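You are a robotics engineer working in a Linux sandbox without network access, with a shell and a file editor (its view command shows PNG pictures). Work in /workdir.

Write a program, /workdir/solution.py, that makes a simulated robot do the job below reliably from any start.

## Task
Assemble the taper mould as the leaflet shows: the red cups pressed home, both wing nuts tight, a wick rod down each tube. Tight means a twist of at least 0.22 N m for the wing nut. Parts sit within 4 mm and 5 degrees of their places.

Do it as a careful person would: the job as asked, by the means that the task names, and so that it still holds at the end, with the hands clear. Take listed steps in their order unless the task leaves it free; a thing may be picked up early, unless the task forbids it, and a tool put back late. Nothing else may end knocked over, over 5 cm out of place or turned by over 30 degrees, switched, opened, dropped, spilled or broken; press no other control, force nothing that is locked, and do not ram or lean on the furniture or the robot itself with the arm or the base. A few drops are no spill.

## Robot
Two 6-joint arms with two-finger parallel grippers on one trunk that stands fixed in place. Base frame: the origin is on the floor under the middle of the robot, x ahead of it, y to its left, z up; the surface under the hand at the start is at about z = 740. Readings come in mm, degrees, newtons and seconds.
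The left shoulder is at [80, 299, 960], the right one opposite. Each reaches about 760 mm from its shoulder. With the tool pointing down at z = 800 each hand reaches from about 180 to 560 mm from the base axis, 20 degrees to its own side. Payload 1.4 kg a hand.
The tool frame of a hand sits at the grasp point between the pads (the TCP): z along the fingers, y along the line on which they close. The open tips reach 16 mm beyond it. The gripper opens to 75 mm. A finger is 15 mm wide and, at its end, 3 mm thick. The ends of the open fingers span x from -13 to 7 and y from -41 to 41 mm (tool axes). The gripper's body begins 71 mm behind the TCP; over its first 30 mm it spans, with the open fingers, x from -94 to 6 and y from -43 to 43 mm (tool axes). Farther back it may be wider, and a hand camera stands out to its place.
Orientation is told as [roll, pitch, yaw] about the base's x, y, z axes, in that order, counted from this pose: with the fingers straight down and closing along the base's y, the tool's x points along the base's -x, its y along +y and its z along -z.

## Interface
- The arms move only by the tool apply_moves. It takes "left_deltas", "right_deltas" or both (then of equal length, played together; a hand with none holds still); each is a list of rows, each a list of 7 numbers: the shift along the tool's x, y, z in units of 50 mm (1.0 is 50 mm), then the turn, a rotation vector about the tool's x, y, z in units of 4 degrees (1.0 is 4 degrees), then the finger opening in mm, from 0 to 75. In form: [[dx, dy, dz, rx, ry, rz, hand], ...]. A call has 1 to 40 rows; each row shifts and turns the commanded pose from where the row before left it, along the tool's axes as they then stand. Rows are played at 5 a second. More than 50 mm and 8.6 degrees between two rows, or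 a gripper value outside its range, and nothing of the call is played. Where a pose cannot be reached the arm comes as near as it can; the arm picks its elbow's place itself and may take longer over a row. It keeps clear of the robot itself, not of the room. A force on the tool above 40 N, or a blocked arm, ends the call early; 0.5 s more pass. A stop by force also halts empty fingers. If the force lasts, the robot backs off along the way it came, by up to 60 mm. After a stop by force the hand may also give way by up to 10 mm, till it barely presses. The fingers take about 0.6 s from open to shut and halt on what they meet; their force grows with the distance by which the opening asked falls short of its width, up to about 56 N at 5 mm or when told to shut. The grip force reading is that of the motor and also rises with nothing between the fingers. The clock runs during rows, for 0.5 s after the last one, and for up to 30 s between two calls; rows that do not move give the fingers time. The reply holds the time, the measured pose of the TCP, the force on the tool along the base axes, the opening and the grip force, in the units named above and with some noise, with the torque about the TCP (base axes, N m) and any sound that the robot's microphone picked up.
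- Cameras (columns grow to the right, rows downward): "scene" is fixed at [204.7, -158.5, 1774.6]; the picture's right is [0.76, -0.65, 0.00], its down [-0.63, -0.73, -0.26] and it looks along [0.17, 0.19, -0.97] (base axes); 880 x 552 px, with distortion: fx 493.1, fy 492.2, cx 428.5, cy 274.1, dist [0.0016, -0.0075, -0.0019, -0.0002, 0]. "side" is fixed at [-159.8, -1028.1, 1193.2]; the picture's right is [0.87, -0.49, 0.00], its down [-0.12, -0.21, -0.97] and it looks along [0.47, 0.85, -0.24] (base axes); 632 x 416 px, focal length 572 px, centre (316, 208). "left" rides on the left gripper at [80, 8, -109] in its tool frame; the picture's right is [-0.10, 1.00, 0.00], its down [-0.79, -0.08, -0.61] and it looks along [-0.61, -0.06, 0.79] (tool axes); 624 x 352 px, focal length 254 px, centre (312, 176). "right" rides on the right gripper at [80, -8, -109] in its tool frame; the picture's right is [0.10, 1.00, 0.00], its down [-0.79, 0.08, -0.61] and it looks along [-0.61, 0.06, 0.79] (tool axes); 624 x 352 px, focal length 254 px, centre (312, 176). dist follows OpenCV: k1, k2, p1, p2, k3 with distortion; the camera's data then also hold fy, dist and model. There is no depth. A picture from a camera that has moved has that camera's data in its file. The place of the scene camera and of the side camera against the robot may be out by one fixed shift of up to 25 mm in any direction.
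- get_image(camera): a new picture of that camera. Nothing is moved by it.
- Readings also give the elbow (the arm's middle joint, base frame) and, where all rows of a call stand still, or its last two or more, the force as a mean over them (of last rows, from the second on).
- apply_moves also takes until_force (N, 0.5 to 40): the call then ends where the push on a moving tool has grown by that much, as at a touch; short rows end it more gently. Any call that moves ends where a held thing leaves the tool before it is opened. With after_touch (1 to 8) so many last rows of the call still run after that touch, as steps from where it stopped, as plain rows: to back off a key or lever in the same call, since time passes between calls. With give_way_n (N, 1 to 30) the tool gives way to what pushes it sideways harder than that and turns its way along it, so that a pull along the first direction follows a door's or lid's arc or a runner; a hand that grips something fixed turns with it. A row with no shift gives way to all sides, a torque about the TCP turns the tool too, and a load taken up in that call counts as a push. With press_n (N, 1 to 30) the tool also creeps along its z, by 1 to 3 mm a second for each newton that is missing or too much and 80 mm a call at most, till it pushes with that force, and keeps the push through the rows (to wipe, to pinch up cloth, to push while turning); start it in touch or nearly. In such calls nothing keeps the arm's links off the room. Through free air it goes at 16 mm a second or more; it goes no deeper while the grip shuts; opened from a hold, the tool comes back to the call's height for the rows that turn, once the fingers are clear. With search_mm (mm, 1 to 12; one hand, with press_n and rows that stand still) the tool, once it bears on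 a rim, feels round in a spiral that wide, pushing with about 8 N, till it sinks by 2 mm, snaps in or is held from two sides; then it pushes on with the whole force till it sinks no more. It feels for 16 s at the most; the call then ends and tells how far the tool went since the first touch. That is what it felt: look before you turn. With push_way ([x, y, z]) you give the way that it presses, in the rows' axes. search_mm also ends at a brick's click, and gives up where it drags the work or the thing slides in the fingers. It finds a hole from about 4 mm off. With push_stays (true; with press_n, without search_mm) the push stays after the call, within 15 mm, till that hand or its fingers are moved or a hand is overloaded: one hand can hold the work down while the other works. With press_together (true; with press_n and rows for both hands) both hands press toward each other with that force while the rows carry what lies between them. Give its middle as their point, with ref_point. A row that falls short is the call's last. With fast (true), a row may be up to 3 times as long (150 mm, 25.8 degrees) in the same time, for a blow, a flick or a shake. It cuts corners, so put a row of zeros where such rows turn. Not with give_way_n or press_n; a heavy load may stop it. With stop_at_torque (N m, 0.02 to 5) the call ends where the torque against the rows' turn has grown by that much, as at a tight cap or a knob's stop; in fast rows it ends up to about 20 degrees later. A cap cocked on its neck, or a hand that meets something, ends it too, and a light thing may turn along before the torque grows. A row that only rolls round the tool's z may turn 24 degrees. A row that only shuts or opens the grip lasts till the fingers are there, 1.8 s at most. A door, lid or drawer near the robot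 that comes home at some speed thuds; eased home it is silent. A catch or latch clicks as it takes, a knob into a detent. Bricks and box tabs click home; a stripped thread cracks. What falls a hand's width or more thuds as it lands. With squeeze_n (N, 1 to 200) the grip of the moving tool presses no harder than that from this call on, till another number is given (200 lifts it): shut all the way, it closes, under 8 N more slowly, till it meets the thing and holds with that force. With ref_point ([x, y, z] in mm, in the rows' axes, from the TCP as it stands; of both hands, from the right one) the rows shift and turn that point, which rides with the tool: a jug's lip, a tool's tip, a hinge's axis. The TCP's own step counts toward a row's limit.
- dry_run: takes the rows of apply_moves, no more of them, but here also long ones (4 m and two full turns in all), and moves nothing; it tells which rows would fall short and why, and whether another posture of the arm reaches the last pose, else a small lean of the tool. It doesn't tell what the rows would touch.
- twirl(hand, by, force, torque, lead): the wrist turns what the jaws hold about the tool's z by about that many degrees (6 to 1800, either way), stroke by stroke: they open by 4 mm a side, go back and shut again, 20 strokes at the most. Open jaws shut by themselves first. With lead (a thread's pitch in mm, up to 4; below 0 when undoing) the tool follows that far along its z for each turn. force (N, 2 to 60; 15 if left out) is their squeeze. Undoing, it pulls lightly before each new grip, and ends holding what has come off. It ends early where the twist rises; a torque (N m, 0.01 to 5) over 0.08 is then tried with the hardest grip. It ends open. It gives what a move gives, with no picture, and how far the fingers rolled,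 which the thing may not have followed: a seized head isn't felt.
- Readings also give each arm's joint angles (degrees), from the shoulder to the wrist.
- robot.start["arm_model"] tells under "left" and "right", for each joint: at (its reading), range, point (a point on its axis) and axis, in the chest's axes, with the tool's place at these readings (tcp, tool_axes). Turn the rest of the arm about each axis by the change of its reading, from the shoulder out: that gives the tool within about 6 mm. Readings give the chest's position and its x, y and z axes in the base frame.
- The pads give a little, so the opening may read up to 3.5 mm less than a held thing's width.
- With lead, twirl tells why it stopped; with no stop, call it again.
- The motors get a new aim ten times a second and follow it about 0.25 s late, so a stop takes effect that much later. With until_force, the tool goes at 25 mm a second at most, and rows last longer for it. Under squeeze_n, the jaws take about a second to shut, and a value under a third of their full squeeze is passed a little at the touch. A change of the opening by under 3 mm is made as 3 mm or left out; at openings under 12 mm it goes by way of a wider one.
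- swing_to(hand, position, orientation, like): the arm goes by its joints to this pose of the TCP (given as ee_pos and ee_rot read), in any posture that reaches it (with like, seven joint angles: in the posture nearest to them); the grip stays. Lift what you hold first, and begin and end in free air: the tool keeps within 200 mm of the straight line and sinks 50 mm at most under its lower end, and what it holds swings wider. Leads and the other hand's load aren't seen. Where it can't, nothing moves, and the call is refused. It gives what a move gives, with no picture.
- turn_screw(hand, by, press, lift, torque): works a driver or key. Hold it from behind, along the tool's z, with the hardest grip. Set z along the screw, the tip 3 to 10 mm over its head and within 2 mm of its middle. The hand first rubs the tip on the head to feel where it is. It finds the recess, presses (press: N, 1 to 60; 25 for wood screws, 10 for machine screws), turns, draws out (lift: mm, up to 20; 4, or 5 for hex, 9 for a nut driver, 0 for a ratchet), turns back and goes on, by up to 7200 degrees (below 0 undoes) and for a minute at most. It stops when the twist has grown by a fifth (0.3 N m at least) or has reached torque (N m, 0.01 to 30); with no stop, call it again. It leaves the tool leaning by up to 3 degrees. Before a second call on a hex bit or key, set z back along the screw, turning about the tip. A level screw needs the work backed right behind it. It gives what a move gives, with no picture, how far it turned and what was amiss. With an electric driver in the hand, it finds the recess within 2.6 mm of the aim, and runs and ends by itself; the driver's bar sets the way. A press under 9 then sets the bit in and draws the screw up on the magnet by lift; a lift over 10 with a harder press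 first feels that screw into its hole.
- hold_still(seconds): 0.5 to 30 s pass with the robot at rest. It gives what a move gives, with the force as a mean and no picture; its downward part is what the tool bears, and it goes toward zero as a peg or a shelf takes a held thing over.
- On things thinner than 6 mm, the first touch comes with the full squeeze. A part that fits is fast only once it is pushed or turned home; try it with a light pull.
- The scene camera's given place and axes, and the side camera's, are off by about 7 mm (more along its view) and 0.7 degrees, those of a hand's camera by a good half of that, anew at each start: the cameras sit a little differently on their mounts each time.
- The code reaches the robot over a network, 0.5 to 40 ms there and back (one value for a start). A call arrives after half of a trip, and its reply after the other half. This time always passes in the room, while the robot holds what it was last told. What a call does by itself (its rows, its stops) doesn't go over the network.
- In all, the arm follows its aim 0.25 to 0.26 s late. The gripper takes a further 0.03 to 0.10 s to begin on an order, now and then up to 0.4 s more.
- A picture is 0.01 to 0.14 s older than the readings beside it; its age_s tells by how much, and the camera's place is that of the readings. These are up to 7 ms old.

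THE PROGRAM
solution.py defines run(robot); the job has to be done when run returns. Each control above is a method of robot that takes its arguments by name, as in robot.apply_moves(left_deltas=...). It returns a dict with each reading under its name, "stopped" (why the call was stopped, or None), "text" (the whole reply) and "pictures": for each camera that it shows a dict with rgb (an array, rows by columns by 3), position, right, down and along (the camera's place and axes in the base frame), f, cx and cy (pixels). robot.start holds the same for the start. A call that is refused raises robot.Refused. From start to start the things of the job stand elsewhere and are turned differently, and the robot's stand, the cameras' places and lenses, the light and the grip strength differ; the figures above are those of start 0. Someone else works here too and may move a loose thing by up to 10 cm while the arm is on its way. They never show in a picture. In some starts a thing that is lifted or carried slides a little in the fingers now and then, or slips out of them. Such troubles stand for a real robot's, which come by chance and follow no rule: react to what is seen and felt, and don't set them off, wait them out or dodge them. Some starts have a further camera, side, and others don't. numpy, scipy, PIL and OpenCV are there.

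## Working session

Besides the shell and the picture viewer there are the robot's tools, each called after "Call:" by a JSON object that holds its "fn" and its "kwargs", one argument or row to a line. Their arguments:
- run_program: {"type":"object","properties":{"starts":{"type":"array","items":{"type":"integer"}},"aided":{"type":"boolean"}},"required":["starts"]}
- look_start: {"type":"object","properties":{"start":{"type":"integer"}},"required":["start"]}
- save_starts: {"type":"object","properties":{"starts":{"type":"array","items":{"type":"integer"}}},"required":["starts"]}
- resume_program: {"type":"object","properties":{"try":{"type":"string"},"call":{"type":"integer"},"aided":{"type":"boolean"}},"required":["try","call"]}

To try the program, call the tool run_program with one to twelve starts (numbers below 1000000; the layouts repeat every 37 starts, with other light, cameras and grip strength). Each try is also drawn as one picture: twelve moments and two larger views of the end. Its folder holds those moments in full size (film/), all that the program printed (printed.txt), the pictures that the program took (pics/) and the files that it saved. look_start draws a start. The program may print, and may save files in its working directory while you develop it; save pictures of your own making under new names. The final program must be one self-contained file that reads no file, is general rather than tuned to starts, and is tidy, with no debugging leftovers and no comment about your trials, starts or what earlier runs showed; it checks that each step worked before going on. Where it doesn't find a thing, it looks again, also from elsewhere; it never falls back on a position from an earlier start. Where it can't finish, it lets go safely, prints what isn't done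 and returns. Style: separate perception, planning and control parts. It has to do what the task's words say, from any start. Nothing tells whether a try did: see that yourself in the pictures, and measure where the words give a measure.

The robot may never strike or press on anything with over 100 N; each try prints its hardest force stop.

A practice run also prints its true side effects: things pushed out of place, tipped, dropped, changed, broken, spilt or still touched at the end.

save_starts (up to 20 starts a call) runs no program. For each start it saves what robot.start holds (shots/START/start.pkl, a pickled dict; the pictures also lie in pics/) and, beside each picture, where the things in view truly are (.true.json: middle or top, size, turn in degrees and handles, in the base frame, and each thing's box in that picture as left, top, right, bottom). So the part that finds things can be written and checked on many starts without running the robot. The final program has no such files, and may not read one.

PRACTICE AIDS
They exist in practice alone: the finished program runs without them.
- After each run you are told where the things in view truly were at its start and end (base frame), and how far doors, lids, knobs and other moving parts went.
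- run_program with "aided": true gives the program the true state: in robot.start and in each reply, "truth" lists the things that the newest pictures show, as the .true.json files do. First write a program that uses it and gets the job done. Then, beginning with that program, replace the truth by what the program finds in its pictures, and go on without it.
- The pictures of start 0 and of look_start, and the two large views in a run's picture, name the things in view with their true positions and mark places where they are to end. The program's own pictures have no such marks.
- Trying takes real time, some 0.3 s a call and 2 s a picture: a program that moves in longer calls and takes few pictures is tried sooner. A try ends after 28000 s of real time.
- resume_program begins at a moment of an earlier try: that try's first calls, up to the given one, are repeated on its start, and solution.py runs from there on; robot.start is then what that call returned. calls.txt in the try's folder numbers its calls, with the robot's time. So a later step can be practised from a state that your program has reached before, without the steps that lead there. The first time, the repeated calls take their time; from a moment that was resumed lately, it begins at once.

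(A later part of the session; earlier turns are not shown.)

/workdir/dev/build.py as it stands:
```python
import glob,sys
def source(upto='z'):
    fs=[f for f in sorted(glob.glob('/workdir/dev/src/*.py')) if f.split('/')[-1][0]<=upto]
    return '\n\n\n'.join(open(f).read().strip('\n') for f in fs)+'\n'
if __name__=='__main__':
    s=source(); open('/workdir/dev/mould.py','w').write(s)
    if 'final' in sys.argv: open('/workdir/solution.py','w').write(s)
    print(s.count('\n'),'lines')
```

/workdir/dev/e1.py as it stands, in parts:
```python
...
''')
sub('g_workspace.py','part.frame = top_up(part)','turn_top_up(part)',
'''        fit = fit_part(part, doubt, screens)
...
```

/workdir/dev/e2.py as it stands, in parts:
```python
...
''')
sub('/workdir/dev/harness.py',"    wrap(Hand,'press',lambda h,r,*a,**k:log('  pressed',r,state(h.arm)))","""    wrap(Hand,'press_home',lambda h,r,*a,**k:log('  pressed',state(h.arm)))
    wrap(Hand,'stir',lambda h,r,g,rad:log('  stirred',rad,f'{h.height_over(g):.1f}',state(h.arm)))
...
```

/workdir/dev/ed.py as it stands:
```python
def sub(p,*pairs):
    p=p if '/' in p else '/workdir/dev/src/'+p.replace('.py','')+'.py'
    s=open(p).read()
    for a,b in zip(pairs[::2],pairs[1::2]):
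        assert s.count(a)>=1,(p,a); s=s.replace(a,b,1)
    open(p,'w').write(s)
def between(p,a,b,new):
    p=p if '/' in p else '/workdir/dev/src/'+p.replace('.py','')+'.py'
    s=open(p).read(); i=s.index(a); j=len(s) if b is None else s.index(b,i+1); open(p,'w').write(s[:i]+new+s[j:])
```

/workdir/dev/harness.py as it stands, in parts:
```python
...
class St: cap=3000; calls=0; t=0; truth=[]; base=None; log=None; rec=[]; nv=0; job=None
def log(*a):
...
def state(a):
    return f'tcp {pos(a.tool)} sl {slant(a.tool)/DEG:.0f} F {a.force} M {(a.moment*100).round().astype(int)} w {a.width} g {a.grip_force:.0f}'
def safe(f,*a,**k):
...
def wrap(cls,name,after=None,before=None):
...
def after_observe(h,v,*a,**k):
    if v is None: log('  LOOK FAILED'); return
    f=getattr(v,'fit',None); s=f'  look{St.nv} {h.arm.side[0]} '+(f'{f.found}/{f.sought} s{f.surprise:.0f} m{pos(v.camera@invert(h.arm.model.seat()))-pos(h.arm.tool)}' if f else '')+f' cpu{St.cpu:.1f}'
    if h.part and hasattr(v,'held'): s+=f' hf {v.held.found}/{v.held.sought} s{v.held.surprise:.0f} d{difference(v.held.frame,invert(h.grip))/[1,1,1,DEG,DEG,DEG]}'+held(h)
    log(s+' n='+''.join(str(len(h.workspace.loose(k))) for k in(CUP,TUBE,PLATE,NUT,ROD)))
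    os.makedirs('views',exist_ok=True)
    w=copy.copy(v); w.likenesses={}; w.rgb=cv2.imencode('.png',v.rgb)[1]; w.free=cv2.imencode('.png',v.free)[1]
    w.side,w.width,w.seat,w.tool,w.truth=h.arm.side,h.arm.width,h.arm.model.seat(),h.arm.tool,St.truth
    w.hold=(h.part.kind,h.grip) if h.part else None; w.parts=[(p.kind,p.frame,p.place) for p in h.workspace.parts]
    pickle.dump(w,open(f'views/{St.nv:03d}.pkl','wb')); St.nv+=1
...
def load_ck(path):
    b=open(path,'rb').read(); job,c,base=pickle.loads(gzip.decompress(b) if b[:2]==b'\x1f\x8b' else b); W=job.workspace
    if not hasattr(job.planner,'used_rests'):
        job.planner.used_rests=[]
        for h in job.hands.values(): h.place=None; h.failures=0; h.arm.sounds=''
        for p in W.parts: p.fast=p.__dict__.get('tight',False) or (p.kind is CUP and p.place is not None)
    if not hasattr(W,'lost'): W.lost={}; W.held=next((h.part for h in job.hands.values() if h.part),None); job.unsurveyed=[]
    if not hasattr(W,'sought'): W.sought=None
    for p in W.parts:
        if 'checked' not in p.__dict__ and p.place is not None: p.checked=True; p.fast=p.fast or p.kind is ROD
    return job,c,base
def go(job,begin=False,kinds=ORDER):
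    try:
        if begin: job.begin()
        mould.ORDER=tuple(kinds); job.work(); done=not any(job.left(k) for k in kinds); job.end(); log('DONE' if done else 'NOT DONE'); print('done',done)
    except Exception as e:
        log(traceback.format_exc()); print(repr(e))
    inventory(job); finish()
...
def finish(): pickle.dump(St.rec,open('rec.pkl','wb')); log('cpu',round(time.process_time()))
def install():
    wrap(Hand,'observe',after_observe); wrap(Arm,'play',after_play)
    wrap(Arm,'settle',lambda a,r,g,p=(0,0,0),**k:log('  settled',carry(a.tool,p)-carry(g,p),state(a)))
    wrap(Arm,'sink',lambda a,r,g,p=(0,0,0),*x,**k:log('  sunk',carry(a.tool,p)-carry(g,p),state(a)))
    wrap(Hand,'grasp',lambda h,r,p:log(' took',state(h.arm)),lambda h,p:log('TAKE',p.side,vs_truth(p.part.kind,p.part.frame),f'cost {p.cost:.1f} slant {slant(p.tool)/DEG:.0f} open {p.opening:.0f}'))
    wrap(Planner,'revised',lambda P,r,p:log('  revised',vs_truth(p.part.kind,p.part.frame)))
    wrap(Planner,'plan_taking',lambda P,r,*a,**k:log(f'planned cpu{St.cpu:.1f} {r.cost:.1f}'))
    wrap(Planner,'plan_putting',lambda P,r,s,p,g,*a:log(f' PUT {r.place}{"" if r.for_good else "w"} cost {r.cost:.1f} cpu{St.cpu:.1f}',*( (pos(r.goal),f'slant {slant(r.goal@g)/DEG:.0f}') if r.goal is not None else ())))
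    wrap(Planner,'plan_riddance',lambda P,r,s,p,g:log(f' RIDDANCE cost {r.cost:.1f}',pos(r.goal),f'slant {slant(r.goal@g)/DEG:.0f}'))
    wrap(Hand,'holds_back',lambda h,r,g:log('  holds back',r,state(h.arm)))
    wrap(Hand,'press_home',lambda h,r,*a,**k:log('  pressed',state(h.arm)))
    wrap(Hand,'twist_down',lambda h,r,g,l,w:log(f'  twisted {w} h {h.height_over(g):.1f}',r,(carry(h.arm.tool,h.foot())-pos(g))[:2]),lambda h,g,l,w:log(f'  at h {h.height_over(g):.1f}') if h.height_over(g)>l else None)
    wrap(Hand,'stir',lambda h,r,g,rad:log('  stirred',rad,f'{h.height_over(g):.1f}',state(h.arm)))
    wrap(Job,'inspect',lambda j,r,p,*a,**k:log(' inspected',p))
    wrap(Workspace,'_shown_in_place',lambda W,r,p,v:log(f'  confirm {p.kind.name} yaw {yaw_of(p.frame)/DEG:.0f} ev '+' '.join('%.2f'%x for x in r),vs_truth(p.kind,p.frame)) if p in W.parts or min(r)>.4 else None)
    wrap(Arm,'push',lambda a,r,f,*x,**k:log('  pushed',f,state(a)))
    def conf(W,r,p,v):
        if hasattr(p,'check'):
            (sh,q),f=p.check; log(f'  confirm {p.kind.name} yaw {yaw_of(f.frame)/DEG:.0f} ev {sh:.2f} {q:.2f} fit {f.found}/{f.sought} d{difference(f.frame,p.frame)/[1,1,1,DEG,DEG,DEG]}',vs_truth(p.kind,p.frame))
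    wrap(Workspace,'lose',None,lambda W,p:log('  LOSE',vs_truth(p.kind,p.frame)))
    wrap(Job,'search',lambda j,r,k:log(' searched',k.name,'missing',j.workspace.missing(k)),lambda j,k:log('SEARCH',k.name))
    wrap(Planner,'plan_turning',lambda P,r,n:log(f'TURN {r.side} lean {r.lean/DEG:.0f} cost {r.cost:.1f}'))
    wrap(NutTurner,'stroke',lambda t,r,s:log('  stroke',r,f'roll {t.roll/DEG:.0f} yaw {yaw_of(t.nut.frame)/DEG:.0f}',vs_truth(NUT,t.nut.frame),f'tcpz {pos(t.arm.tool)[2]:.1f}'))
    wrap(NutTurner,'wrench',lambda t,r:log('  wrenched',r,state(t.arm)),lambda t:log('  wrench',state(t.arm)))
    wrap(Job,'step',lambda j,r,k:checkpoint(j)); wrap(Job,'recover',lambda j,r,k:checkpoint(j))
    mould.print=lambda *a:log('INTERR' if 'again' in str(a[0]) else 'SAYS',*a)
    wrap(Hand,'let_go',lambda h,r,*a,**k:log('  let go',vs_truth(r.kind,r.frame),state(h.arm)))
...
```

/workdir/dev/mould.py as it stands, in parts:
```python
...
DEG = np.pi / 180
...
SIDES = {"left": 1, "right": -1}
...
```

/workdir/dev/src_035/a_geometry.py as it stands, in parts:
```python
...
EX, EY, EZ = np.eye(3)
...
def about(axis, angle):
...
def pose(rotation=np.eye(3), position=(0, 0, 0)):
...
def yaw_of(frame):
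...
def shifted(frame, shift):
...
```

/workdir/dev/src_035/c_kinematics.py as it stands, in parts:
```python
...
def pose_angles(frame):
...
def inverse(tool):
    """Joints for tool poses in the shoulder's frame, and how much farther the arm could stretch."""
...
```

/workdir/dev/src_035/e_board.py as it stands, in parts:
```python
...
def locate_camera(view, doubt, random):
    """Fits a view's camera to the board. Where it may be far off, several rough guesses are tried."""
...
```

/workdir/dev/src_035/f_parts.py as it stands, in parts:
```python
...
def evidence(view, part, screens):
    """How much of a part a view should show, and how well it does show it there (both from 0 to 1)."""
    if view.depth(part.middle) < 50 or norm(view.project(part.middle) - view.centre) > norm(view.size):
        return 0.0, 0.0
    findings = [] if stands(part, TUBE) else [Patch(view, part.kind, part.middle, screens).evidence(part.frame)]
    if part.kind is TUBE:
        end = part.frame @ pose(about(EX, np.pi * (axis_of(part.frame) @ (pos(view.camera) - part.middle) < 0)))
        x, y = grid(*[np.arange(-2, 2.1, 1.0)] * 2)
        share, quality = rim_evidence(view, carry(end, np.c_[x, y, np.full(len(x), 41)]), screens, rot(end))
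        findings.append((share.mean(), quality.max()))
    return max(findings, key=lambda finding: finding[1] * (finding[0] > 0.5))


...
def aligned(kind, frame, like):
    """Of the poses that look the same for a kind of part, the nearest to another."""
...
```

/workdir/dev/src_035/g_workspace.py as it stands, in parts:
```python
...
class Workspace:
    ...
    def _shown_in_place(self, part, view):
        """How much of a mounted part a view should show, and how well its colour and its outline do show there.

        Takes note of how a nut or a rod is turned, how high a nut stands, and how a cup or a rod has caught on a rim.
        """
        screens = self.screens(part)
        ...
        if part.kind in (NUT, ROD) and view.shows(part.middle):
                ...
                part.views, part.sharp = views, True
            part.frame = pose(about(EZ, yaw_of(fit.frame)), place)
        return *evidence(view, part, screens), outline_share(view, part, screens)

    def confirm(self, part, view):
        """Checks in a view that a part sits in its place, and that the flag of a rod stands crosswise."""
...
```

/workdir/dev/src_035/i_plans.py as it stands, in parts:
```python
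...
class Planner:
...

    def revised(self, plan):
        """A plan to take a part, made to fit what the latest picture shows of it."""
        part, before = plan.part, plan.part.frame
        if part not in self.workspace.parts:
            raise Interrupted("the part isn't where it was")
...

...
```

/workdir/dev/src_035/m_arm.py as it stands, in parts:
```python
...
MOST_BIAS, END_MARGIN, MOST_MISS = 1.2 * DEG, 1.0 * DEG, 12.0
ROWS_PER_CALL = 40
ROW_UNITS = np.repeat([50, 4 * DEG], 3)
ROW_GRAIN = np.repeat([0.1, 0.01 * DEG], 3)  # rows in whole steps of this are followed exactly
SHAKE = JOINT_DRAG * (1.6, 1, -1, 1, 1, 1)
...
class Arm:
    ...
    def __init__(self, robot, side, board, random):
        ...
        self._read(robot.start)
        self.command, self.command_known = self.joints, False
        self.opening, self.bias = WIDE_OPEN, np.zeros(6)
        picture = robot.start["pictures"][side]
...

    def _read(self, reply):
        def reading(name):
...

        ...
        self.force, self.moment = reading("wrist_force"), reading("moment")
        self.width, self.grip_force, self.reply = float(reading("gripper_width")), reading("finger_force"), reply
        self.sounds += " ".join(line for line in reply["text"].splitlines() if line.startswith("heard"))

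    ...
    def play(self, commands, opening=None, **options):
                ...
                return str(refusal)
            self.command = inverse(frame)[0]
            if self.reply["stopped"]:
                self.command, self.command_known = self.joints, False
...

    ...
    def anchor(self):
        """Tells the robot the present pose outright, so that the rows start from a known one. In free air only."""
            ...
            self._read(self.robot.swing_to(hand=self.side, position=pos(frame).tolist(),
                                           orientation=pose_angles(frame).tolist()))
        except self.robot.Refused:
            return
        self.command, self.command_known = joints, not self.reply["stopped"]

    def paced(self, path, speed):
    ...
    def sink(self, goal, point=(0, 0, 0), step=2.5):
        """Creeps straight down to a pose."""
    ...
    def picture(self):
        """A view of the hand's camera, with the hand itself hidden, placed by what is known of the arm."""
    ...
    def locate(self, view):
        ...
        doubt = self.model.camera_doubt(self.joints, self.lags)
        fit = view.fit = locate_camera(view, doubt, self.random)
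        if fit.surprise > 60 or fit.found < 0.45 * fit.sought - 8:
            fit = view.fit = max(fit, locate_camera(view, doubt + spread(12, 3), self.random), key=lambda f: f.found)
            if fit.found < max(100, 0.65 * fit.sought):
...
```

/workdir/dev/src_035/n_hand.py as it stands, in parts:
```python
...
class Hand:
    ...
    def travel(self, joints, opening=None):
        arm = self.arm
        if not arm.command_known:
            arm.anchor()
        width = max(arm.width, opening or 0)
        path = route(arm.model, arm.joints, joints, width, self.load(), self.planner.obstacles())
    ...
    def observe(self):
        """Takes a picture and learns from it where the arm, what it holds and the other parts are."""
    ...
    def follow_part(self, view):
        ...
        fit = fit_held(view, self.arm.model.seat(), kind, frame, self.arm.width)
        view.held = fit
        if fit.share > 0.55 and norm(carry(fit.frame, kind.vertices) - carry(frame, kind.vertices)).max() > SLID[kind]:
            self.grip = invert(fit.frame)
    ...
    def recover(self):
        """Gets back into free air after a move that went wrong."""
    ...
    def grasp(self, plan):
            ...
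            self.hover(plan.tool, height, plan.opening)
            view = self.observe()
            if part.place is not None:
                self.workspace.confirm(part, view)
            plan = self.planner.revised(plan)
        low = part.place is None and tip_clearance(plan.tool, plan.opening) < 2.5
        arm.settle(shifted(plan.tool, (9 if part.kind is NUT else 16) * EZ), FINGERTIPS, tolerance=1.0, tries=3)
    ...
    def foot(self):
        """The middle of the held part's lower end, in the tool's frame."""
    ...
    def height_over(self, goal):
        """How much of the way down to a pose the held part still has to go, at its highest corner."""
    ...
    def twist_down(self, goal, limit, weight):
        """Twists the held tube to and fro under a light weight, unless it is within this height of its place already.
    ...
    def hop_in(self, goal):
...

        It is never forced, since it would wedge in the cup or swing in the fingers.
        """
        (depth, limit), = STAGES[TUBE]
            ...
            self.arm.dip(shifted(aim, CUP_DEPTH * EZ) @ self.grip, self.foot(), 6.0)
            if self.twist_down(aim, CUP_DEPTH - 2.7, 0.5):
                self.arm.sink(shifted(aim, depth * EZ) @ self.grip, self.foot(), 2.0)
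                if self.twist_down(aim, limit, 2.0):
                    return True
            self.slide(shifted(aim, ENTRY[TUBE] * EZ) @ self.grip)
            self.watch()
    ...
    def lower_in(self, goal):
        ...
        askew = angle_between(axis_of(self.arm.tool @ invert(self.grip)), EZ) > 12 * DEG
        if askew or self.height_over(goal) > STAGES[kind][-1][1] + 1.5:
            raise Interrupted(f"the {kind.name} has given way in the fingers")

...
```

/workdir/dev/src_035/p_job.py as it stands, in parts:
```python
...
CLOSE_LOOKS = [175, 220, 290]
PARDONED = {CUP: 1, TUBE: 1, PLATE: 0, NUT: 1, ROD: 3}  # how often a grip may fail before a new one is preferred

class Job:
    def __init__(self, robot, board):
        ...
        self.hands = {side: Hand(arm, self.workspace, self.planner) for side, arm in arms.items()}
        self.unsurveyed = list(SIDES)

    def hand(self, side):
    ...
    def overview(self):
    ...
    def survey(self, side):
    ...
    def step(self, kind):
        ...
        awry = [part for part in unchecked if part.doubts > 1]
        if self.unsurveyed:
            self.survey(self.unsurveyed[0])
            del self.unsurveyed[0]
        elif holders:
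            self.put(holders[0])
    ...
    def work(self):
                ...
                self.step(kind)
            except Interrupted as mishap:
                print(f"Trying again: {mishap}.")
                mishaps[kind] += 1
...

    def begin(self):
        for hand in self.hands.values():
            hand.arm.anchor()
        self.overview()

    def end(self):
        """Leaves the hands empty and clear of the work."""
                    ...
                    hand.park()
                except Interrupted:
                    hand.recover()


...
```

```bash
cd /workdir/dev; python3 - <<'EOF'
from ed import *
sub('f_parts','key=lambda finding: finding[1] * (finding[0] > 0.5))','key=lambda finding: (finding[0] > 0.5) * (finding[1] + 9))')
sub('g_workspace','            part.frame = pose(about(EZ, yaw_of(fit.frame)), place)\n','            part.frame = aligned(part.kind, pose(about(EZ, yaw_of(fit.frame)), place), part.frame)\n')
sub('i_plans','''    def revised(self, plan):
        """A plan to take a part, made to fit what the latest picture shows of it."""
        part, before = plan.part, plan.part.frame
''','''    def revised(self, plan, before):
        """A plan to take a part that seemed to have another pose before, made to fit the latest picture."""
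        part = plan.part
''')
sub('n_hand','''            view = self.observe()
            if part.place is not None:
                self.workspace.confirm(part, view)
            plan = self.planner.revised(plan)
''','''            before, view = part.frame, self.observe()
            if part.place is not None:
                self.workspace.confirm(part, view)
            plan = self.planner.revised(plan, before)
''',
'''        It is never forced, since it would wedge in the cup or swing in the fingers.
''','''        It is never forced, since it would wedge in the cup or swing in the fingers. Where it meets the rim or the
        bottom early, it sticks out of the fingers farther than was thought.
''',
'''            if self.twist_down(aim, CUP_DEPTH - 2.7, 0.5):
                self.arm.sink(shifted(aim, depth * EZ) @ self.grip, self.foot(), 2.0)
                if self.twist_down(aim, limit, 2.0):
                    return True
''','''            entered = self.twist_down(aim, CUP_DEPTH - 2.7, 0.5)
            if entered:
                self.arm.sink(shifted(aim, depth * EZ) @ self.grip, self.foot(), 2.0)
                if self.twist_down(aim, limit, 2.0):
                    return True
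            self.grip = shifted(self.grip, max(self.height_over(aim) - (0 if entered else CUP_DEPTH), 0) * EZ)
''',
'''        if askew or self.height_over(goal) > STAGES[kind][-1][1] + 1.5:
''','''        if askew or (kind is not TUBE and self.height_over(goal) > STAGES[kind][-1][1] + 1.5):
''',
'''        if not arm.command_known:
            arm.anchor()
''','''        if not arm.command_known or (arm.rows_played > MOST_ROWS and not self.part):
            arm.anchor()
''')
sub('m_arm','ROWS_PER_CALL = 40\n','ROWS_PER_CALL = 40\nMOST_ROWS = 300  # after which the small errors of rows may have added up\n',
'        self.command, self.command_known = self.joints, False\n        self.opening,','        self.command, self.command_known, self.rows_played = self.joints, False, 0\n        self.opening,',
'            self.command = inverse(frame)[0]\n','            self.command, self.rows_played = inverse(frame)[0], self.rows_played + len(rows)\n',
'        self.command, self.command_known = joints, not self.reply["stopped"]\n','        self.command, self.command_known, self.rows_played = joints, not self.reply["stopped"], 0\n        self.bias = np.clip(self.bias, -MOST_BIAS / 2, MOST_BIAS / 2)\n')
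EOF
cat src/a_geometry.py | sed -n 1,127p
```

```text
"""Assembles the taper mould: cups, tubes, guide plate, wing nuts, wick rods, in the leaflet's order.

The parts of this file: geometry, kinematics, perception, planning, control, and the job itself.
Lengths are in mm and angles in radians. Unless a name says otherwise, places are told in the board's
frame: the origin lies under the middle of the mould base, y runs along the mould and z is the height
above the floor. A pose is a 4 x 4 matrix.
"""
import copy
from collections import Counter
from dataclasses import dataclass, field, replace

import cv2
import numpy as np
from scipy.spatial import ConvexHull
from scipy.spatial.transform import Rotation

# ======================================================================================================
# Geometry
# ======================================================================================================

DEG = np.pi / 180
EX, EY, EZ = np.eye(3)


def norm(v):
    return np.linalg.norm(v, axis=-1)


def unit(v):
    v = np.asarray(v, float)
    return v / (norm(v)[..., None] + 1e-12)


def angle_between(a, b):
    return np.arccos(np.clip((unit(a) * unit(b)).sum(-1), -1, 1))


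def turn(vector):
    """Rotation matrices of rotation vectors."""
    vector = np.array(vector, float)
    return Rotation.from_rotvec(vector.reshape(-1, 3)).as_matrix().reshape(vector.shape[:-1] + (3, 3))


def turn_vector(matrix):
    return Rotation.from_matrix(np.array(matrix).reshape(-1, 3, 3)).as_rotvec().reshape(matrix.shape[:-2] + (3,))


def about(axis, angle):
    return turn(np.asarray(angle, float)[..., None] * axis)


def pose(rotation=np.eye(3), position=(0, 0, 0)):
    rotation, position = np.asarray(rotation, float), np.asarray(position, float)
    result = np.zeros(np.broadcast_shapes(rotation.shape[:-2], position.shape[:-1]) + (4, 4))
    result[..., :3, :3], result[..., :3, 3], result[..., 3, 3] = rotation, position, 1
    return result


def rot(frame):
    return frame[..., :3, :3]


def pos(frame):
    return frame[..., :3, 3]


def axis_of(frame):
    return frame[..., :3, 2]


def yaw_of(frame):
    return np.arctan2(frame[..., 1, 0], frame[..., 0, 0])


def invert(frame):
    back = np.swapaxes(rot(frame), -1, -2)
    return pose(back, -(back @ pos(frame)[..., None])[..., 0])


def carry(frame, points):
    """Points given in a frame, told in the frame's parent."""
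    points = np.asarray(points, float)
    if points.ndim == 1:
        return rot(frame) @ points + pos(frame)
    return points @ np.swapaxes(rot(frame), -1, -2) + pos(frame)[..., None, :]


def shifted(frame, shift):
    return pose(rot(frame), pos(frame) + shift)


def nudged(frame, step):
    """A frame shifted by step[:3] and turned about its own origin by step[3:], along the parent's axes."""
    return pose(turn(step[..., 3:]) @ rot(frame), pos(frame) + step[..., :3])


def difference(a, b):
    """The step that nudges frame b onto frame a."""
    return np.concatenate([pos(a) - pos(b), turn_vector(rot(a) @ np.swapaxes(rot(b), -1, -2))], -1)


def blend(a, b, share):
    return nudged(a, np.asarray(share, float)[..., None] * difference(b, a))


def swing(a, b):
    """The shortest rotation that takes direction a to direction b."""
    normal = np.cross(unit(a), unit(b))
    if norm(normal) < 1e-9:
        normal = np.cross(a, EX if abs(unit(a)[0]) < 0.9 else EY)
    return turn(unit(normal) * angle_between(a, b))


def heading(angle):
    angle = np.asarray(angle, float)
    return np.stack([np.cos(angle), np.sin(angle), np.zeros_like(angle)], -1)


def grid(*axes):
    """All combinations of the values, as one flat array for each axis."""
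    return [a.ravel() for a in np.meshgrid(*axes, indexing="ij")]


def corners(low, high):
    return np.stack(grid(*zip(low, high)), 1).astype(float)
```

```bash
cd /workdir/dev; cat > t88.py <<'EOF'
from harness import *
import glob
out=[]
for run in sorted(glob.glob('/workdir/runs/03[0-5]_start*')):
    if not os.path.exists(run+'/calls.txt'): continue
    L=[l.split() for l in open(run+'/calls.txt') if l[0].isdigit()]
    for a,b in zip(L,L[1:]):
        if b[3]=='swing_to': out.append((float(b[1])-float(a[1]),run[-12:],b[0]))
d=np.array([o[0] for o in out]); print(len(d),np.percentile(d,[0,10,50,90,99,100]))
print(sorted(out)[-8:])
EOF
OMP_NUM_THREADS=1 python3 t88.py; grep -rn "like=" --include=*.py . | head
```

```text
161 [0.7 0.7 1.2 3.2 3.9 4.6]
[(3.2999999999999545, '035_start151', '705'), (3.400000000000091, '030_start143', '456'), (3.400000000000091, '035_start148', '568'), (3.400000000000091, '035_start159', '586'), (3.5, '035_start151', '511'), (3.7000000000000455, '035_start156', '541'), (4.300000000000068, '030_start141', '320'), (4.600000000000023, '030_start140', '216')]
```

```bash
cd /workdir/dev; python3 - <<'EOF'
from ed import *
sub('m_arm','fit = view.fit = locate_camera(view, doubt, self.random)','fit = locate_camera(view, doubt, self.random)',
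'fit = view.fit = max(fit,','fit = max(fit,',
'''        self.width, self.grip_force, self.reply = float(reading("gripper_width")), reading("finger_force"), reply
''','''        self.width, self.angles, self.reply = float(reading("gripper_width")), reading("joint angles"), reply
''',
'''                                           orientation=pose_angles(frame).tolist()))''','''                                           orientation=pose_angles(frame).tolist(), like=self.angles.tolist()))''')
sub('n_hand','        view.held = fit\n','')
s=open('harness.py').read()
s=s.replace("g {a.grip_force:.0f}'","g {a.reply[a.side+\"_finger_force\"]:.0f}'")
s=s.replace("f=getattr(v,'fit',None); s=","f=St.fit; v.held=St.held; s=")
s=s.replace("def install():\n","""def record(name,slot):
    f=getattr(mould,name)
    def g(*a,**k):
        r=f(*a,**k); setattr(St,slot,r); return r
    setattr(mould,name,g)
St.fit=St.held=None
def install():
    record('locate_camera','fit'); record('fit_held','held')
    wrap(Arm,'anchor',lambda a,r:log('  anchored',a.side,a.command_known,a.lags/DEG),lambda a:log('  anchoring',a.rows_played,a.lags/DEG,a.bias/DEG))
""")
s=s.replace("wrap(Planner,'revised',lambda P,r,p:","wrap(Planner,'revised',lambda P,r,p,b:")
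open('harness.py','w').write(s)
EOF
grep -n "\.force\b" src/*.py; python3 build.py; awk 'length>120' src/*.py; python3 undefined.py; cat full.py; cat r1.py
```

```text
src/m_arm.py:53:        self.force, self.moment = reading("wrist_force"), reading("moment")
2938 lines
undefined []
unused ['_']
import sys
sys.path.insert(0,'/workdir/dev')
from harness import *
install()
def run(robot):
    robot=spy(robot)
    go(Job(robot,look_for_board(robot)),True)
import sys
sys.path.insert(0,'/workdir/dev')
from harness import *
install()
CK={137:'028_start137/ck/322',128:'028_start128/ck/310',134:'028_start134/ck/401'}
def run(robot):
    go(resume(robot,'/workdir/runs/%s.pkl'%open('/workdir/dev/ck.txt').read().strip()),kinds=(CUP,TUBE,PLATE))
```

```bash
cd /workdir/runs; ls 035_start150; ls -la 035_start150/*.txt 035_start150/*.json 2>/dev/null; cat 035_start150/printed.txt | tail -5; ls ../dev/*.py | tr '\n' ' ' | sed 's#../dev/##g'; df -h /workdir | tail -1; du -sh /workdir/runs
```

```text
calls.txt
ck
film
film.png
log.txt
mould_used.py
pics
printed.txt
rec.pkl
solution.py
views
-rw-r--r-- 1 agent agent 17251 Jan  1  1970 035_start150/calls.txt
-rw-r--r-- 1 agent agent 57466 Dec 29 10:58 035_start150/log.txt
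-rw-r--r-- 1 agent agent    10 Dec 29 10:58 035_start150/printed.txt
done True
build.py cv.py d.py data.py e1.py e2.py e3.py e4.py e5.py ed.py ex.py ex2.py full.py harness.py hv.py kin0.py lose.py mould.py mould_030.py ov.py pl.py plot.py pm.py r1.py r2.py r3.py r4.py rc.py rect.py strat.py t1.py t10.py t11.py t12.py t13.py t14.py t15.py t16.py t17.py t2.py t20.py t21.py t22.py t23.py t24.py t25.py t26.py t27.py t28.py t29.py t3.py t30.py t31.py t32.py t33.py t34.py t35.py t36.py t37.py t4.py t40.py t41.py t42.py t43.py t44.py t45.py t46.py t47.py t48.py t49.py t5.py t50.py t51.py t52.py t53.py t54.py t55.py t56.py t57.py t58.py t59.py t6.py t60.py t61.py t62.py t63.py t64.py t65.py t66.py t67.py t68.py t69.py t7.py t70.py t71.py t72.py t8.py t80.py t81.py t82.py t83.py t84.py t85.py t86.py t87.py t88.py t9.py undefined.py vis0.py viz.py vw.py /dev/vda        252G   24G   58G  30% /
22G	/workdir/runs
```

```bash
cd /workdir/dev; python3 - <<'EOF'
from ed import *
sub('m_arm','''        self.force, self.moment = reading("wrist_force"), reading("moment")
        self.width, self.angles, self.reply = float(reading("gripper_width")), reading("joint angles"), reply
''','''        self.moment, self.angles = reading("moment"), reading("joint angles")
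        self.width, self.reply = float(reading("gripper_width")), reply
''')
sub('p_job','        self.unsurveyed = list(SIDES)\n','        self.first_looks = [self.overview] + [partial(self.survey, side) for side in SIDES]\n',
'''        if self.unsurveyed:
            self.survey(self.unsurveyed[0])
            del self.unsurveyed[0]
''','''        if self.first_looks:
            self.first_looks[0]()
            del self.first_looks[0]
''',
'''    def begin(self):
        for hand in self.hands.values():
            hand.arm.anchor()
        self.overview()

''','',
'''            except Interrupted as mishap:
                print(f"Trying again: {mishap}.")''','''            except (*MISHAPS, self.robot.Refused) as mishap:
                print(f"Trying again: {mishap}.")''',
'''                except Interrupted:
                    hand.recover()
''','''                except (*MISHAPS, self.robot.Refused):
                    hand.recover()
''',
'        job.begin()\n','',
'PARDONED = {','MISHAPS = (Interrupted, ValueError, LookupError, cv2.error)  # the latter ones from a fit that finds nothing to hold to\nPARDONED = {')
sub('a_geometry','from dataclasses import dataclass, field, replace\n','from dataclasses import dataclass, field, replace\nfrom functools import partial\n')
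s=open('harness.py').read()
s=s.replace("        if begin: job.begin()\n","")
s=s.replace("St.fit=St.held=None\n","St.fit=St.held=None\nArm.force=property(lambda a:np.array(a.reply[a.side+'_wrist_force']))\n")
s=s.replace("    if not hasattr(W,'sought')","    if not hasattr(job,'first_looks'):\n        job.first_looks=[]\n        for h in job.hands.values(): h.arm.rows_played=0; h.arm.angles=np.array(h.arm.reply[h.arm.side+'_joint angles'])\n    if not hasattr(W,'sought')")
s=s.replace("mould.print=lambda *a:log('INTERR' if 'again' in str(a[0]) else 'SAYS',*a)","mould.print=lambda *a:log('INTERR' if 'again' in str(a[0]) else 'SAYS',*a,*([] if sys.exc_info()[0] in (None,Interrupted) else ['UNFORESEEN',traceback.format_exc()]))")
open('harness.py','w').write(s)
EOF
python3 build.py; awk 'length>120' src/*.py; python3 undefined.py; grep -n "^import\|^from" src/*.py; cat src/h_clearance.py
```

```text
2934 lines
undefined []
unused ['_']
src/a_geometry.py:8:import copy
src/a_geometry.py:9:from collections import Counter
src/a_geometry.py:10:from dataclasses import dataclass, field, replace
src/a_geometry.py:11:from functools import partial
src/a_geometry.py:13:import cv2
src/a_geometry.py:14:import numpy as np
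src/a_geometry.py:15:from scipy.spatial import ConvexHull
src/a_geometry.py:16:from scipy.spatial.transform import Rotation
# ======================================================================================================
# Planning: reach, clearance and routes
# ======================================================================================================

TABLE = corners((-260, -900, 700), (700, 900, TABLE_TOP))
FLOORS = [TABLE, BOARD, BASE, BLOCK + 3 * EZ] + RESTS  # the fingers go down with a cup as it is pressed home
FIXTURES = [RACK] + POSTS + [cylinder(radius, MAT_TOP, top, (x, y), 8) for x, y, radius, top in PEGS]
LEAST_GAP, SAFE_GAP, GOOD_GAP, TRAVEL_GAP = 0.5, 3.0, 9.0, 14.0
LEAST_BEND, SAFE_BEND = 13 * DEG, 22 * DEG
LAST_RESORT = 30.0  # the cost of going below a safe gap or a safe bend of the elbow
FINGERTIP_BALL = 5.0  # only the balls of the fingertips are smaller than this


class Obstacles:
    """Convex pieces to keep clear of. The fingertips may come closer to the floors than to the others."""

    def __init__(self, pieces, floors=FLOORS):
        self.pieces = [(piece.min(0), piece.max(0), faces(piece).astype(np.float32), is_floor)
                       for group, is_floor in ((pieces, False), (floors, True)) for piece in group]

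    def gaps(self, balls, at_work=False):
        """The least gap, up to a little over the one for travel, for each set of balls (x, y, z, radius)."""
        flat, far = balls.reshape(-1, 4).astype(np.float32), TRAVEL_GAP + 1
        gaps = np.full(len(flat), far, np.float32)
        lows, highs = (np.ascontiguousarray(flat[:, :3].T + sign * (flat[:, 3] + far)) for sign in (-1, 1))
        low_most, high_most = lows.min(1, initial=np.inf), highs.max(1, initial=-np.inf)
        for low, high, planes, is_floor in self.pieces:
            if (low < high_most).all() and (high > low_most).all():
                near = np.flatnonzero((lows[2] < high[2]) & (lows[1] < high[1]) & (highs[1] > low[1]))
                near = near[(lows[0, near] < high[0]) & (highs[0, near] > low[0])]
                heights = (planes[:, :3] @ flat[near, :3].T + planes[:, 3:]).max(0) - flat[near, 3]
                if is_floor and at_work:
                    heights = np.where(flat[near, 3] < FINGERTIP_BALL, 5 + 4 * heights, heights)
                gaps[near] = np.minimum(gaps[near], heights)
        return gaps.reshape(balls.shape[:-1]).min(-1)


def hand_balls():
    """Balls that fill the shut hand, and for each the side to which it moves as the hand opens."""
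    levels, balls = np.array(FINGER_LEVELS[::-1]), []
    for z in (14.7, 10, 4, -3, -11, -21, -33, -47, -62):
        back, radius = np.interp(z, levels[:, 0], levels[:, 1]), np.interp(z, levels[:, 0], levels[:, 2]) / 2
        for x in np.linspace(back + radius, FINGER_FRONT - radius, int((FINGER_FRONT - back) / (2 * radius + 4)) + 2):
            balls += [(x, side * radius, z, radius + 0.02 * (14.7 - z), side) for side in (1, -1)]
    balls += [(x, y, -84, 19, 0) for x in (-80, -56, -32, -8) for y in (-29, 0, 29)]
    balls += [(-44, 0, z, 36, 0) for z in (-115, -145)] + [(x, 0, -117, 12, 0) for x in (5, 25, 45, 65)]
    return np.array(balls + [(87, y, -119, 24, 0) for y in (-6, 6)])


HAND_BALLS = hand_balls()


def arm_balls(model, true_joints, opening, load=np.zeros((0, 3))):
    """Balls that fill the hand, the wrist and the forearm in these postures, with a load's points."""
    points, axes, tool = chain(true_joints)
    hand = HAND_BALLS[:, :3] + np.asarray(opening)[..., None, None] / 2 * HAND_BALLS[:, 4:] * EY
    elbow, pitch, lean = points[..., 2, :], points[..., 3, :], points[..., 4, :]
    links = [lean, lean + 60 * axes[..., 4, :], pitch, 0.75 * pitch + 0.25 * elbow, 0.5 * pitch + 0.5 * elbow]
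    centres = np.concatenate([carry(tool, hand), np.stack(links, -2), carry(tool, load)], -2)
    radii = np.r_[HAND_BALLS[:, 3], 40, 40, 42, 36, 36, np.zeros(len(load))]
    return np.concatenate([carry(model.shoulder(), centres), radii[:, None] + 0 * centres[..., :1]], -1)


def strain(postures):
    """A cost for postures, as read and as they truly are, near the ends of the arm's reach; infinite beyond them."""
    margin = np.minimum(postures - JOINT_LOW, JOINT_HIGH - postures).min((0, -1))
    margin = np.minimum(margin - 3 * DEG, 70 * DEG - abs(postures[0, ..., 4]))
    bend = postures[..., 2].min(0) + np.pi / 2
    costs = np.maximum(1 - np.minimum(margin, bend - SAFE_BEND) / (12 * DEG), 0) ** 2 + LAST_RESORT * (bend < SAFE_BEND)
    return np.where((margin > 0) & (bend > LEAST_BEND), costs, np.inf)


def crowding(gaps):
    costs = 2 * np.maximum((GOOD_GAP - gaps) / (GOOD_GAP - SAFE_GAP), 0) ** 2 + LAST_RESORT * (gaps < SAFE_GAP)
    return np.where(gaps > LEAST_GAP, costs, np.inf)


def slant(tools):
    return angle_between(axis_of(tools), -EZ)


def raised(model, joints, heights=0.0):
    """The joint readings with the hand so much higher, or as near to that as the arm gets."""
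    tools = shifted(model.tool(joints), np.asarray(heights)[..., None] * EZ)
    for _ in range(3):
        lifted, _, stretch = model.solve(tools, 1)
        lack = np.maximum((UPPER_ARM + FOREARM) * (1 - np.cos(SAFE_BEND / 2)) - stretch, 0)
        tools = shifted(tools, -1.1 * lack[..., None] * heading(lifted[..., 0]))
    lifted = np.clip(model.solve(tools)[0], JOINT_LOW + 2 * DEG, JOINT_HIGH - 2 * DEG)
    lifted[..., 4:] = joints[..., 4:]
    return lifted


def upper_hull(heights):
    """The lowest arch that passes over all these evenly spaced heights."""
    first, last, between = np.ix_(*[np.arange(len(heights))] * 3)
    chords = heights[first] + (heights[last] - heights[first]) * (between - first) / np.maximum(last - first, 1)
    return np.where((first <= between) & (between <= last), chords, 0).max((0, 1))


def route(model, start, goal, opening, load, obstacles):
    """Joint readings that lead from one posture to another in an arch over everything."""
    count = int(np.clip(abs(goal - start).max() / (2.5 * DEG), 3, 48))
    direct, heights = np.linspace(start, goal, count), np.arange(0, 260, 12.0)
    postures = model.true_joints(raised(model, direct[:, None], heights))
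    gaps = obstacles.gaps(arm_balls(model, postures, opening, load))
    tight = gaps < np.minimum(TRAVEL_GAP, gaps.max(1, keepdims=True))
    needed = np.minimum((tight * (heights + heights[1])).max(1), heights[-1])
    arch = upper_hull(np.maximum(needed, np.maximum(np.r_[needed[1:], 0], np.r_[0, needed[:-1]])))
    climb, sink = np.arange(0, arch[0], 10), np.arange(0, arch[-1], 10)[::-1]
    stations = np.r_[0 * climb, np.arange(count), 0 * sink - 1].astype(int)
    return raised(model, direct[stations], np.r_[climb, arch, sink])[1:]
```

```bash
cd /workdir/dev; cat src/b_shapes.py
```

```text
# ======================================================================================================
# Shapes: the board, the parts and the hand, as convex pieces given by their vertices
# ======================================================================================================


def cylinder(radius, low, high, centre=(0, 0), sides=32):
    ring = radius * heading(np.arange(sides) * 2 * np.pi / sides) + (*centre, 0)
    return np.r_[ring + low * EZ, ring + high * EZ]


def slab(outline, thickness):
    """A flat piece with this outline in x and z."""
    return np.array([(x, y, z) for x, z in outline for y in (-thickness / 2, thickness / 2)], float)


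def mirrored(outline):
    return [(-x, z) for x, z in outline]


def faces(piece):
    """The planes round a piece; a point's height over them is negative inside."""
    return np.unique(ConvexHull(piece).equations.round(4), axis=0)


def skin(pieces, step):
    """Points that lie about a step apart just under the surface."""
    points = []
    for piece in pieces:
        low, high, planes = piece.min(0), piece.max(0), faces(piece)
        counts = np.ceil((high - low) / step)
        inner = np.stack(grid(*(a + (np.arange(n) + 0.5) * (b - a) / n for a, b, n in zip(low, high, counts))), 1)
        height = (inner @ planes[:, :3].T + planes[:, 3]).max(1)
        points.append(inner[(height <= 0) & (height > -step)])
    return np.concatenate(points)


def wireframe(pieces, step):
    """Points along the edges of the pieces, at most a step apart."""
    points = []
    for piece in pieces:
        hull = ConvexHull(piece)
        for face, (triangle, neighbours) in enumerate(zip(hull.simplices, hull.neighbors)):
            for corner, other in enumerate(neighbours):
                if other > face and norm(hull.equations[face] - hull.equations[other]) > 1e-6:
                    a, b = piece[np.delete(triangle, corner)]
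                    points.append(np.linspace(a, b, int(norm(b - a) / step) + 2))
    return np.unique(np.concatenate(points).round(2), axis=0)


def bounds(pieces, margin=0.0):
    return np.array([(piece.min(0) - margin, piece.max(0) + margin) for piece in pieces]).reshape(-1, 2, 3)


TABLE_TOP, MAT_TOP, BASE_TOP, BLOCK_TOP, POST_TOP, STUD_TOP = 740.0, 753.0, 767.0, 777.0, 845.0, 871.0
THREAD_START, THREAD_END, THREAD_PITCH = 866.0, 858.3, 1.25  # heights of a nut's hub
SOCKETS, STUDS, RACK_HOLES = (-78.0, -26.0, 26.0, 78.0), (-132.0, 132.0), (-96.0, -26.0, 44.0, 116.0)
BOARD = corners((-150, -380, TABLE_TOP), (170, 380, MAT_TOP))
MAT = corners((-145, -375, TABLE_TOP), (165, 375, MAT_TOP - 0.8))
BASE = corners((-39.6, -149.6, MAT_TOP), (39.6, 149.6, BASE_TOP - 0.8))
BLOCK = corners((-28, -110, BASE_TOP), (28, 110, BLOCK_TOP))
RACK = corners((-114.7, -333, MAT_TOP), (129.7, -307, 798))
RESTS = [corners((94, y - 5, MAT_TOP), (160, y + 5, 767)) for y in (-102, 102)]
PEGS = [(x, 320, 8.5, 772) for x in (-95, -25, 45, 115)] + [(x, -225, 3, 762) for x in (-39, 59)]
POSTS = [cylinder(radius, BASE_TOP, top, (0, y), 12) for y in STUDS for radius, top in ((8, POST_TOP), (4, STUD_TOP))]

# Colour contrasts: weights of log R, G, B whose sum is lower on the thing than round it.
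GREEN, OFF_GREEN, RED, BLUE = (2, -2, 0), (-1, 2, -1), (-1, 1, 0), (1, 0, -1)
BRASS, WOOD, DARK, BRIGHT = (-0.5, -0.5, 1), (-2, 2, 0), (0.4, 0.4, 0.4), (0, 0, -0.8)
LIT_WOOD, HOLE_IN_WOOD, MIRROR = (-0.8, 0, 0), (0.8, 0, 0), (0, 0, -1.2)


@dataclass(eq=False)
class Kind:
    """A kind of part. Its z is the axis that points up in the finished mould."""

    name: str
    count: int
    colour: tuple
    pieces: list
    rests: list  # the directions of the part that can point up when it lies on something level
    round: bool = False  # alike at any turn about z; the others are alike after half a turn
    grain: float = 3.0  # the size of the smallest features that tell its pose
    coloured: float = 0.94  # the share of its width that shows its colour; a tube's sides mirror the table
    stout: int = None  # how many of its pieces, from the first on, are more than a wire

    def __post_init__(self):
        self.vertices = np.concatenate(self.pieces)
        shown = [piece * (self.coloured, self.coloured, 1) for piece in self.pieces[:self.stout]]
        self.skin = skin(shown, 0.7 * self.grain).astype(np.float32)
        self.wires = wireframe(self.pieces, 6).astype(np.float32)
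        self.body = wireframe(self.pieces[:self.stout], 6)
        self.middle = self.skin.mean(0)
        self.radius = norm(self.body - self.middle).max()


@dataclass(eq=False)
class Part:
    kind: Kind
    frame: np.ndarray
    views: list = field(default_factory=list)  # the latest pictures that show it where it is
    place: int = None  # the number of its place, once it is in the mould
    sharp: bool = False  # whether its pose has been fitted to these views
    assurance: float = 0.0  # how sure it is which end of a cup is the open one, up to 1
    clarity: float = 1.0  # the share of its outline that the views show where it was fitted
    fast: bool = False  # whether a cup has been pressed home, a nut tightened, or a rod put in for good
    checked: bool = False  # whether it has been seen in its place since it was last handled
    doubts: int = 0  # how many looks in a row have left it in doubt, or shown it sitting awry in its place

    @property
    def slack(self):
        return self.place is not None and self.kind in (CUP, NUT, ROD) and not self.fast

    @property
    def doubtful(self):
        """A patch of the table's wood may pass for a nut by its colour, but not by its outline."""
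        return self.kind is NUT and self.place is None and self.clarity < 0.45

    @property
    def ambiguous(self):
        """Whether it is a lying cup whose open end isn't known yet."""
        return self.kind is CUP and self.assurance < 0.5 and self.tilt > 20 * DEG

    @property
    def middle(self):
        return carry(self.frame, self.kind.middle)

    @property
    def pieces(self):
        return [carry(self.frame, piece) for piece in self.kind.pieces]

    @property
    def tilt(self):
        return angle_between(axis_of(self.frame), EZ)

    def overlap(self, other):
        """The share of this part that lies inside another."""
        points = carry(invert(other.frame) @ self.frame, self.kind.skin)
        heights = [(points @ planes[:, :3].T + planes[:, 3]).max(1) for planes in map(faces, other.kind.pieces)]
        return (np.min(heights, 0) < 1).mean()


WING = [(7.9, -2.9), (14.9, 0.2), (18.95, 8.1), (17, 15.4), (11.7, 14.2), (7.3, 6.2)]
HUB = np.r_[cylinder(8.4, -5.3, 0, sides=20)[:20], cylinder(7.2, 0, 6.3, sides=20)[20:]]
FLAG, FLAG_TAB = [(14.9, -7), (14.9, 4.6), (9, 10.65)], [(10.6, -7), (4.9, -14.3)]
PLATE_OUTLINE = [(i * x, j * y) for x, y in ((150, 17), (145, 22)) for i in (-1, 1) for j in (-1, 1)]

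CUP = Kind("cup", 4, RED, [cylinder(16, -15, 15)], [EZ, EX], round=True)
TUBE = Kind("tube", 4, BRIGHT, [cylinder(12, -41, 41)], [EZ, EX], round=True, coloured=0.65)
PLATE = Kind("guide plate", 1, BRIGHT, [np.array([(x, y, z) for x, y in PLATE_OUTLINE for z in (-4.0, 4.0)])], [EZ],
             grain=8.0, coloured=1.0)
NUT = Kind("wing nut", 2, BRASS, [HUB, slab(WING, 3.1), slab(mirrored(WING), 3.1)],
           unit([EZ, (0, 0.875, -0.485), (0.27, 0.96, -0.09), (-0.27, 0.96, -0.09)]), grain=2.0, coloured=1.0)
ROD = Kind("wick rod", 4, BLUE, [slab(FLAG + mirrored(FLAG), 5.5), slab(FLAG_TAB + mirrored(FLAG_TAB), 5),
                                 cylinder(1.5, -103.3, -14, sides=8)], unit([EY, (1, 0, 0.14)]), grain=2.0, stout=2)
KINDS = (PLATE, CUP, ROD, NUT, TUBE)
ORDER = (CUP, TUBE, PLATE, NUT, ROD)  # as on the leaflet
PLACES = {
    CUP: [pose(position=(0, y, BASE_TOP + 15)) for y in SOCKETS],
    TUBE: [pose(position=(0, y, 826.0)) for y in SOCKETS],
    PLATE: [pose(about(EZ, np.pi / 2), (0, 0, POST_TOP + 4))],
    NUT: [pose(position=(0, y, THREAD_START)) for y in STUDS],
    ROD: [pose(position=(0, y, 874.0)) for y in SOCKETS],
}

# A finger by its levels from the tip on: z, the x of its back, its thickness. Its front is flat.
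FINGER_LEVELS = ((16, -3, 2.5), (12.5, -7.5, 3), (-12, -30, 7.5), (-50, -64, 25), (-71, -88, 25))
FINGER_FRONT = 6.0
FINGER_PAD = np.array([(x, 0, z) for z, back, _ in FINGER_LEVELS[:3] for x in (back, FINGER_FRONT)])
FINGER_OUTLINE = np.array([(6.18, 21.56, -46), (6.09, 7.54, -12.35), (5.8, 2.94, 14.57), (5.3, 0.35, 16.48),
                           (-7.43, -0.46, 12.56), (-44.06, 1.66, -28)])
HAND_BODY = [corners((-94, -43, -90), (6, 43, -68)), cylinder(32, -196, -90, (-44, 0), 10)]
WIDE_OPEN = 75.0


def finger_pieces(opening):
    return [np.array([(x, side * (opening / 2 + y), z) for z, back, thickness in levels
                      for x in (back, FINGER_FRONT) for y in (0, thickness)])
            for side in (1, -1) for levels in (FINGER_LEVELS[:3], FINGER_LEVELS[2:])]


def hand_pieces(opening):
    return finger_pieces(opening) + HAND_BODY


def camera_pieces(seat):
    housing = carry(seat, corners((-14, -14, -26), (14, 14, 1)))
    return [housing, np.r_[corners((-20, -7, -124), (-18, 7, -108)), carry(seat, corners((-7, 0, -26), (7, 8, -12)))]]


PLATFORM = corners((-250, -420, 810), (160, 420, 893))


def link_pieces(shoulder, points):
    """Rough boxes round the arm's links, from the points of its joints."""
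    cube, joints = corners((-38, -38, -38), (38, 38, 38)), carry(shoulder, points)
    return [np.r_[cube + a, cube + b] for a, b in zip(joints[1:4], joints[2:5])] + [1.6 * cube + joints[4]]
```

```bash
cd /workdir/dev; sed 's/^install()/install(); St.cap=200/' full.py > ../solution.py; cat ../solution.py
```

```text
import sys
sys.path.insert(0,'/workdir/dev')
from harness import *
install(); St.cap=200
def run(robot):
    robot=spy(robot)
    go(Job(robot,look_for_board(robot)),True)
```

Call:
{"fn": "run_program", "kwargs": {
  "starts": [10],
  "aided": true
}}

```text
start 10: the program ran to its end; ended at 201 s after 100 calls; force stops 0; side effects: none; picture: runs/036_start10/film.png
truly, at the start (base frame, mm): mould tube middle [316.0, 139.0, 794.0], turned -107.0 degrees; wick rod middle [364.0, -289.0, 810.0], turned -90.0 degrees; mould tube middle [420.0, 390.0, 794.0], turned 165.0 degrees; wick rod middle [434.0, -290.0, 810.0], turned -90.0 degrees; mould tube middle [327.0, 198.0, 794.0], turned -40.0 degrees; wick rod middle [504.0, -290.0, 810.0], turned -90.0 degrees; mould tube middle [467.0, 391.0, 794.0], turned -138.0 degrees; wick rod middle [576.0, -290.0, 810.0], turned -90.0 degrees; guide plate middle [587.0, 30.0, 771.0], turned -90.0 degrees; tip cup middle [326.0, 260.0, 768.0], turned -70.0 degrees; tip cup middle [371.0, -63.0, 768.0], turned -24.0 degrees; tip cup middle [616.0, 292.0, 768.0], turned -66.0 degrees; tip cup middle [363.0, 81.0, 768.0], turned -9.0 degrees; wing nut middle [435.0, -241.0, 760.0], turned 135.0 degrees; wing nut middle [504.0, -230.0, 760.0], turned 17.0 degrees; mould base middle [460.0, 30.0, 812.0], turned -90.0 degrees
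truly, at the end (base frame, mm): mould tube middle [316.0, 139.0, 794.0], turned -107.0 degrees; wick rod middle [364.0, -289.0, 810.0], turned -90.0 degrees; mould tube middle [420.0, 390.0, 794.0], turned 165.0 degrees; wick rod middle [434.0, -290.0, 810.0], turned -90.0 degrees; mould tube middle [327.0, 198.0, 794.0], turned -40.0 degrees; wick rod middle [504.0, -290.0, 810.0], turned -90.0 degrees; mould tube middle [467.0, 391.0, 794.0], turned -138.0 degrees; wick rod middle [576.0, -290.0, 810.0], turned -90.0 degrees; guide plate middle [587.0, 30.0, 771.0], turned -90.0 degrees; tip cup middle [326.0, 260.0, 768.0], turned -70.0 degrees; tip cup middle [460.0, -48.0, 782.0], turned 14.0 degrees; tip cup middle [616.0, 292.0, 768.0], turned -66.0 degrees; tip cup middle [460.0, 108.0, 782.0], turned -17.0 degrees; wing nut middle [435.0, -241.0, 760.0], turned 135.0 degrees; wing nut middle [504.0, -230.0, 760.0], turned 17.0 degrees; mould base middle [460.0, 30.0, 812.0], turned -90.0 degrees
RuntimeError('time cap')
```

```bash
cd /workdir/dev; grep -E "anchor|INTERR|LOGERR|TAKE|let go" ../runs/036_start10/log.txt | cut -c1-170; grep -B1 swing ../runs/036_start10/calls.txt | head -30
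```

```text
   1    0   anchoring 0 [0. 0. 0. 0. 0. 0.] [0. 0. 0. 0. 0. 0.]
   2    1   anchored left True [-0.  0.  0. -0. -0.  0.]
   3    4   anchoring 0 [0. 0. 0. 0. 0. 0.] [0. 0. 0. 0. 0. 0.]
   4    5   anchored right True [-0. -0.  0.  0.  0. -0.]
  36   80 TAKE left cup [-96.9  50.4 768. ] tilt 0 err [ 0.1 -0.6  0. ] ttilt 0 tyaw -9 cost 0.3 slant 0 open 48
  64  131   let go cup [ -0.   77.2 781.2] tilt 0 err [-0.  -0.8 -0.8] ttilt 0 tyaw -17 tcp [ -1.1  77.  797.2] sl 0 F [ 0.3  1.1 -0.5] M [-1  0 -1] w 41.6 g 0
  66  132   anchoring 306 [-0.2 -0.8 -0.8  0.5  0.   0. ] [ 0.  -0.1 -0.2  0.1 -0.   0. ]
  67  136   anchored left True [-0.  -0.1  0.1  0.1  0.  -0. ]
  68  141 TAKE right cup [-89.  -92.8 767.6] tilt 0 err [ 0.   0.2 -0.4] ttilt 0 tyaw -24 cost 0.4 slant 0 open 48
  92  185   let go cup [  0.3 -78.9 780.5] tilt 0 err [ 0.3 -0.9 -1.5] ttilt 0 tyaw 14 tcp [  0.7 -77.7 796.8] sl 1 F [-0.5 -0.1  0.3] M [ 2  0 -1] w 42.0 g 0
  95  194 TAKE left cup [-134.1  229.8  768. ] tilt 0 err [-0.1 -0.2  0. ] ttilt 0 tyaw -70 cost 0.4 slant 0 open 48
1 0.1 s get_image
2 1.3 s swing_to
3 4.5 s apply_moves
4 5.3 s swing_to
--
66 132.4 s get_image
67 136.1 s swing_to
```

```bash
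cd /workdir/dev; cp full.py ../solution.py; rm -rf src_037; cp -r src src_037
```

```text
(no output)
```

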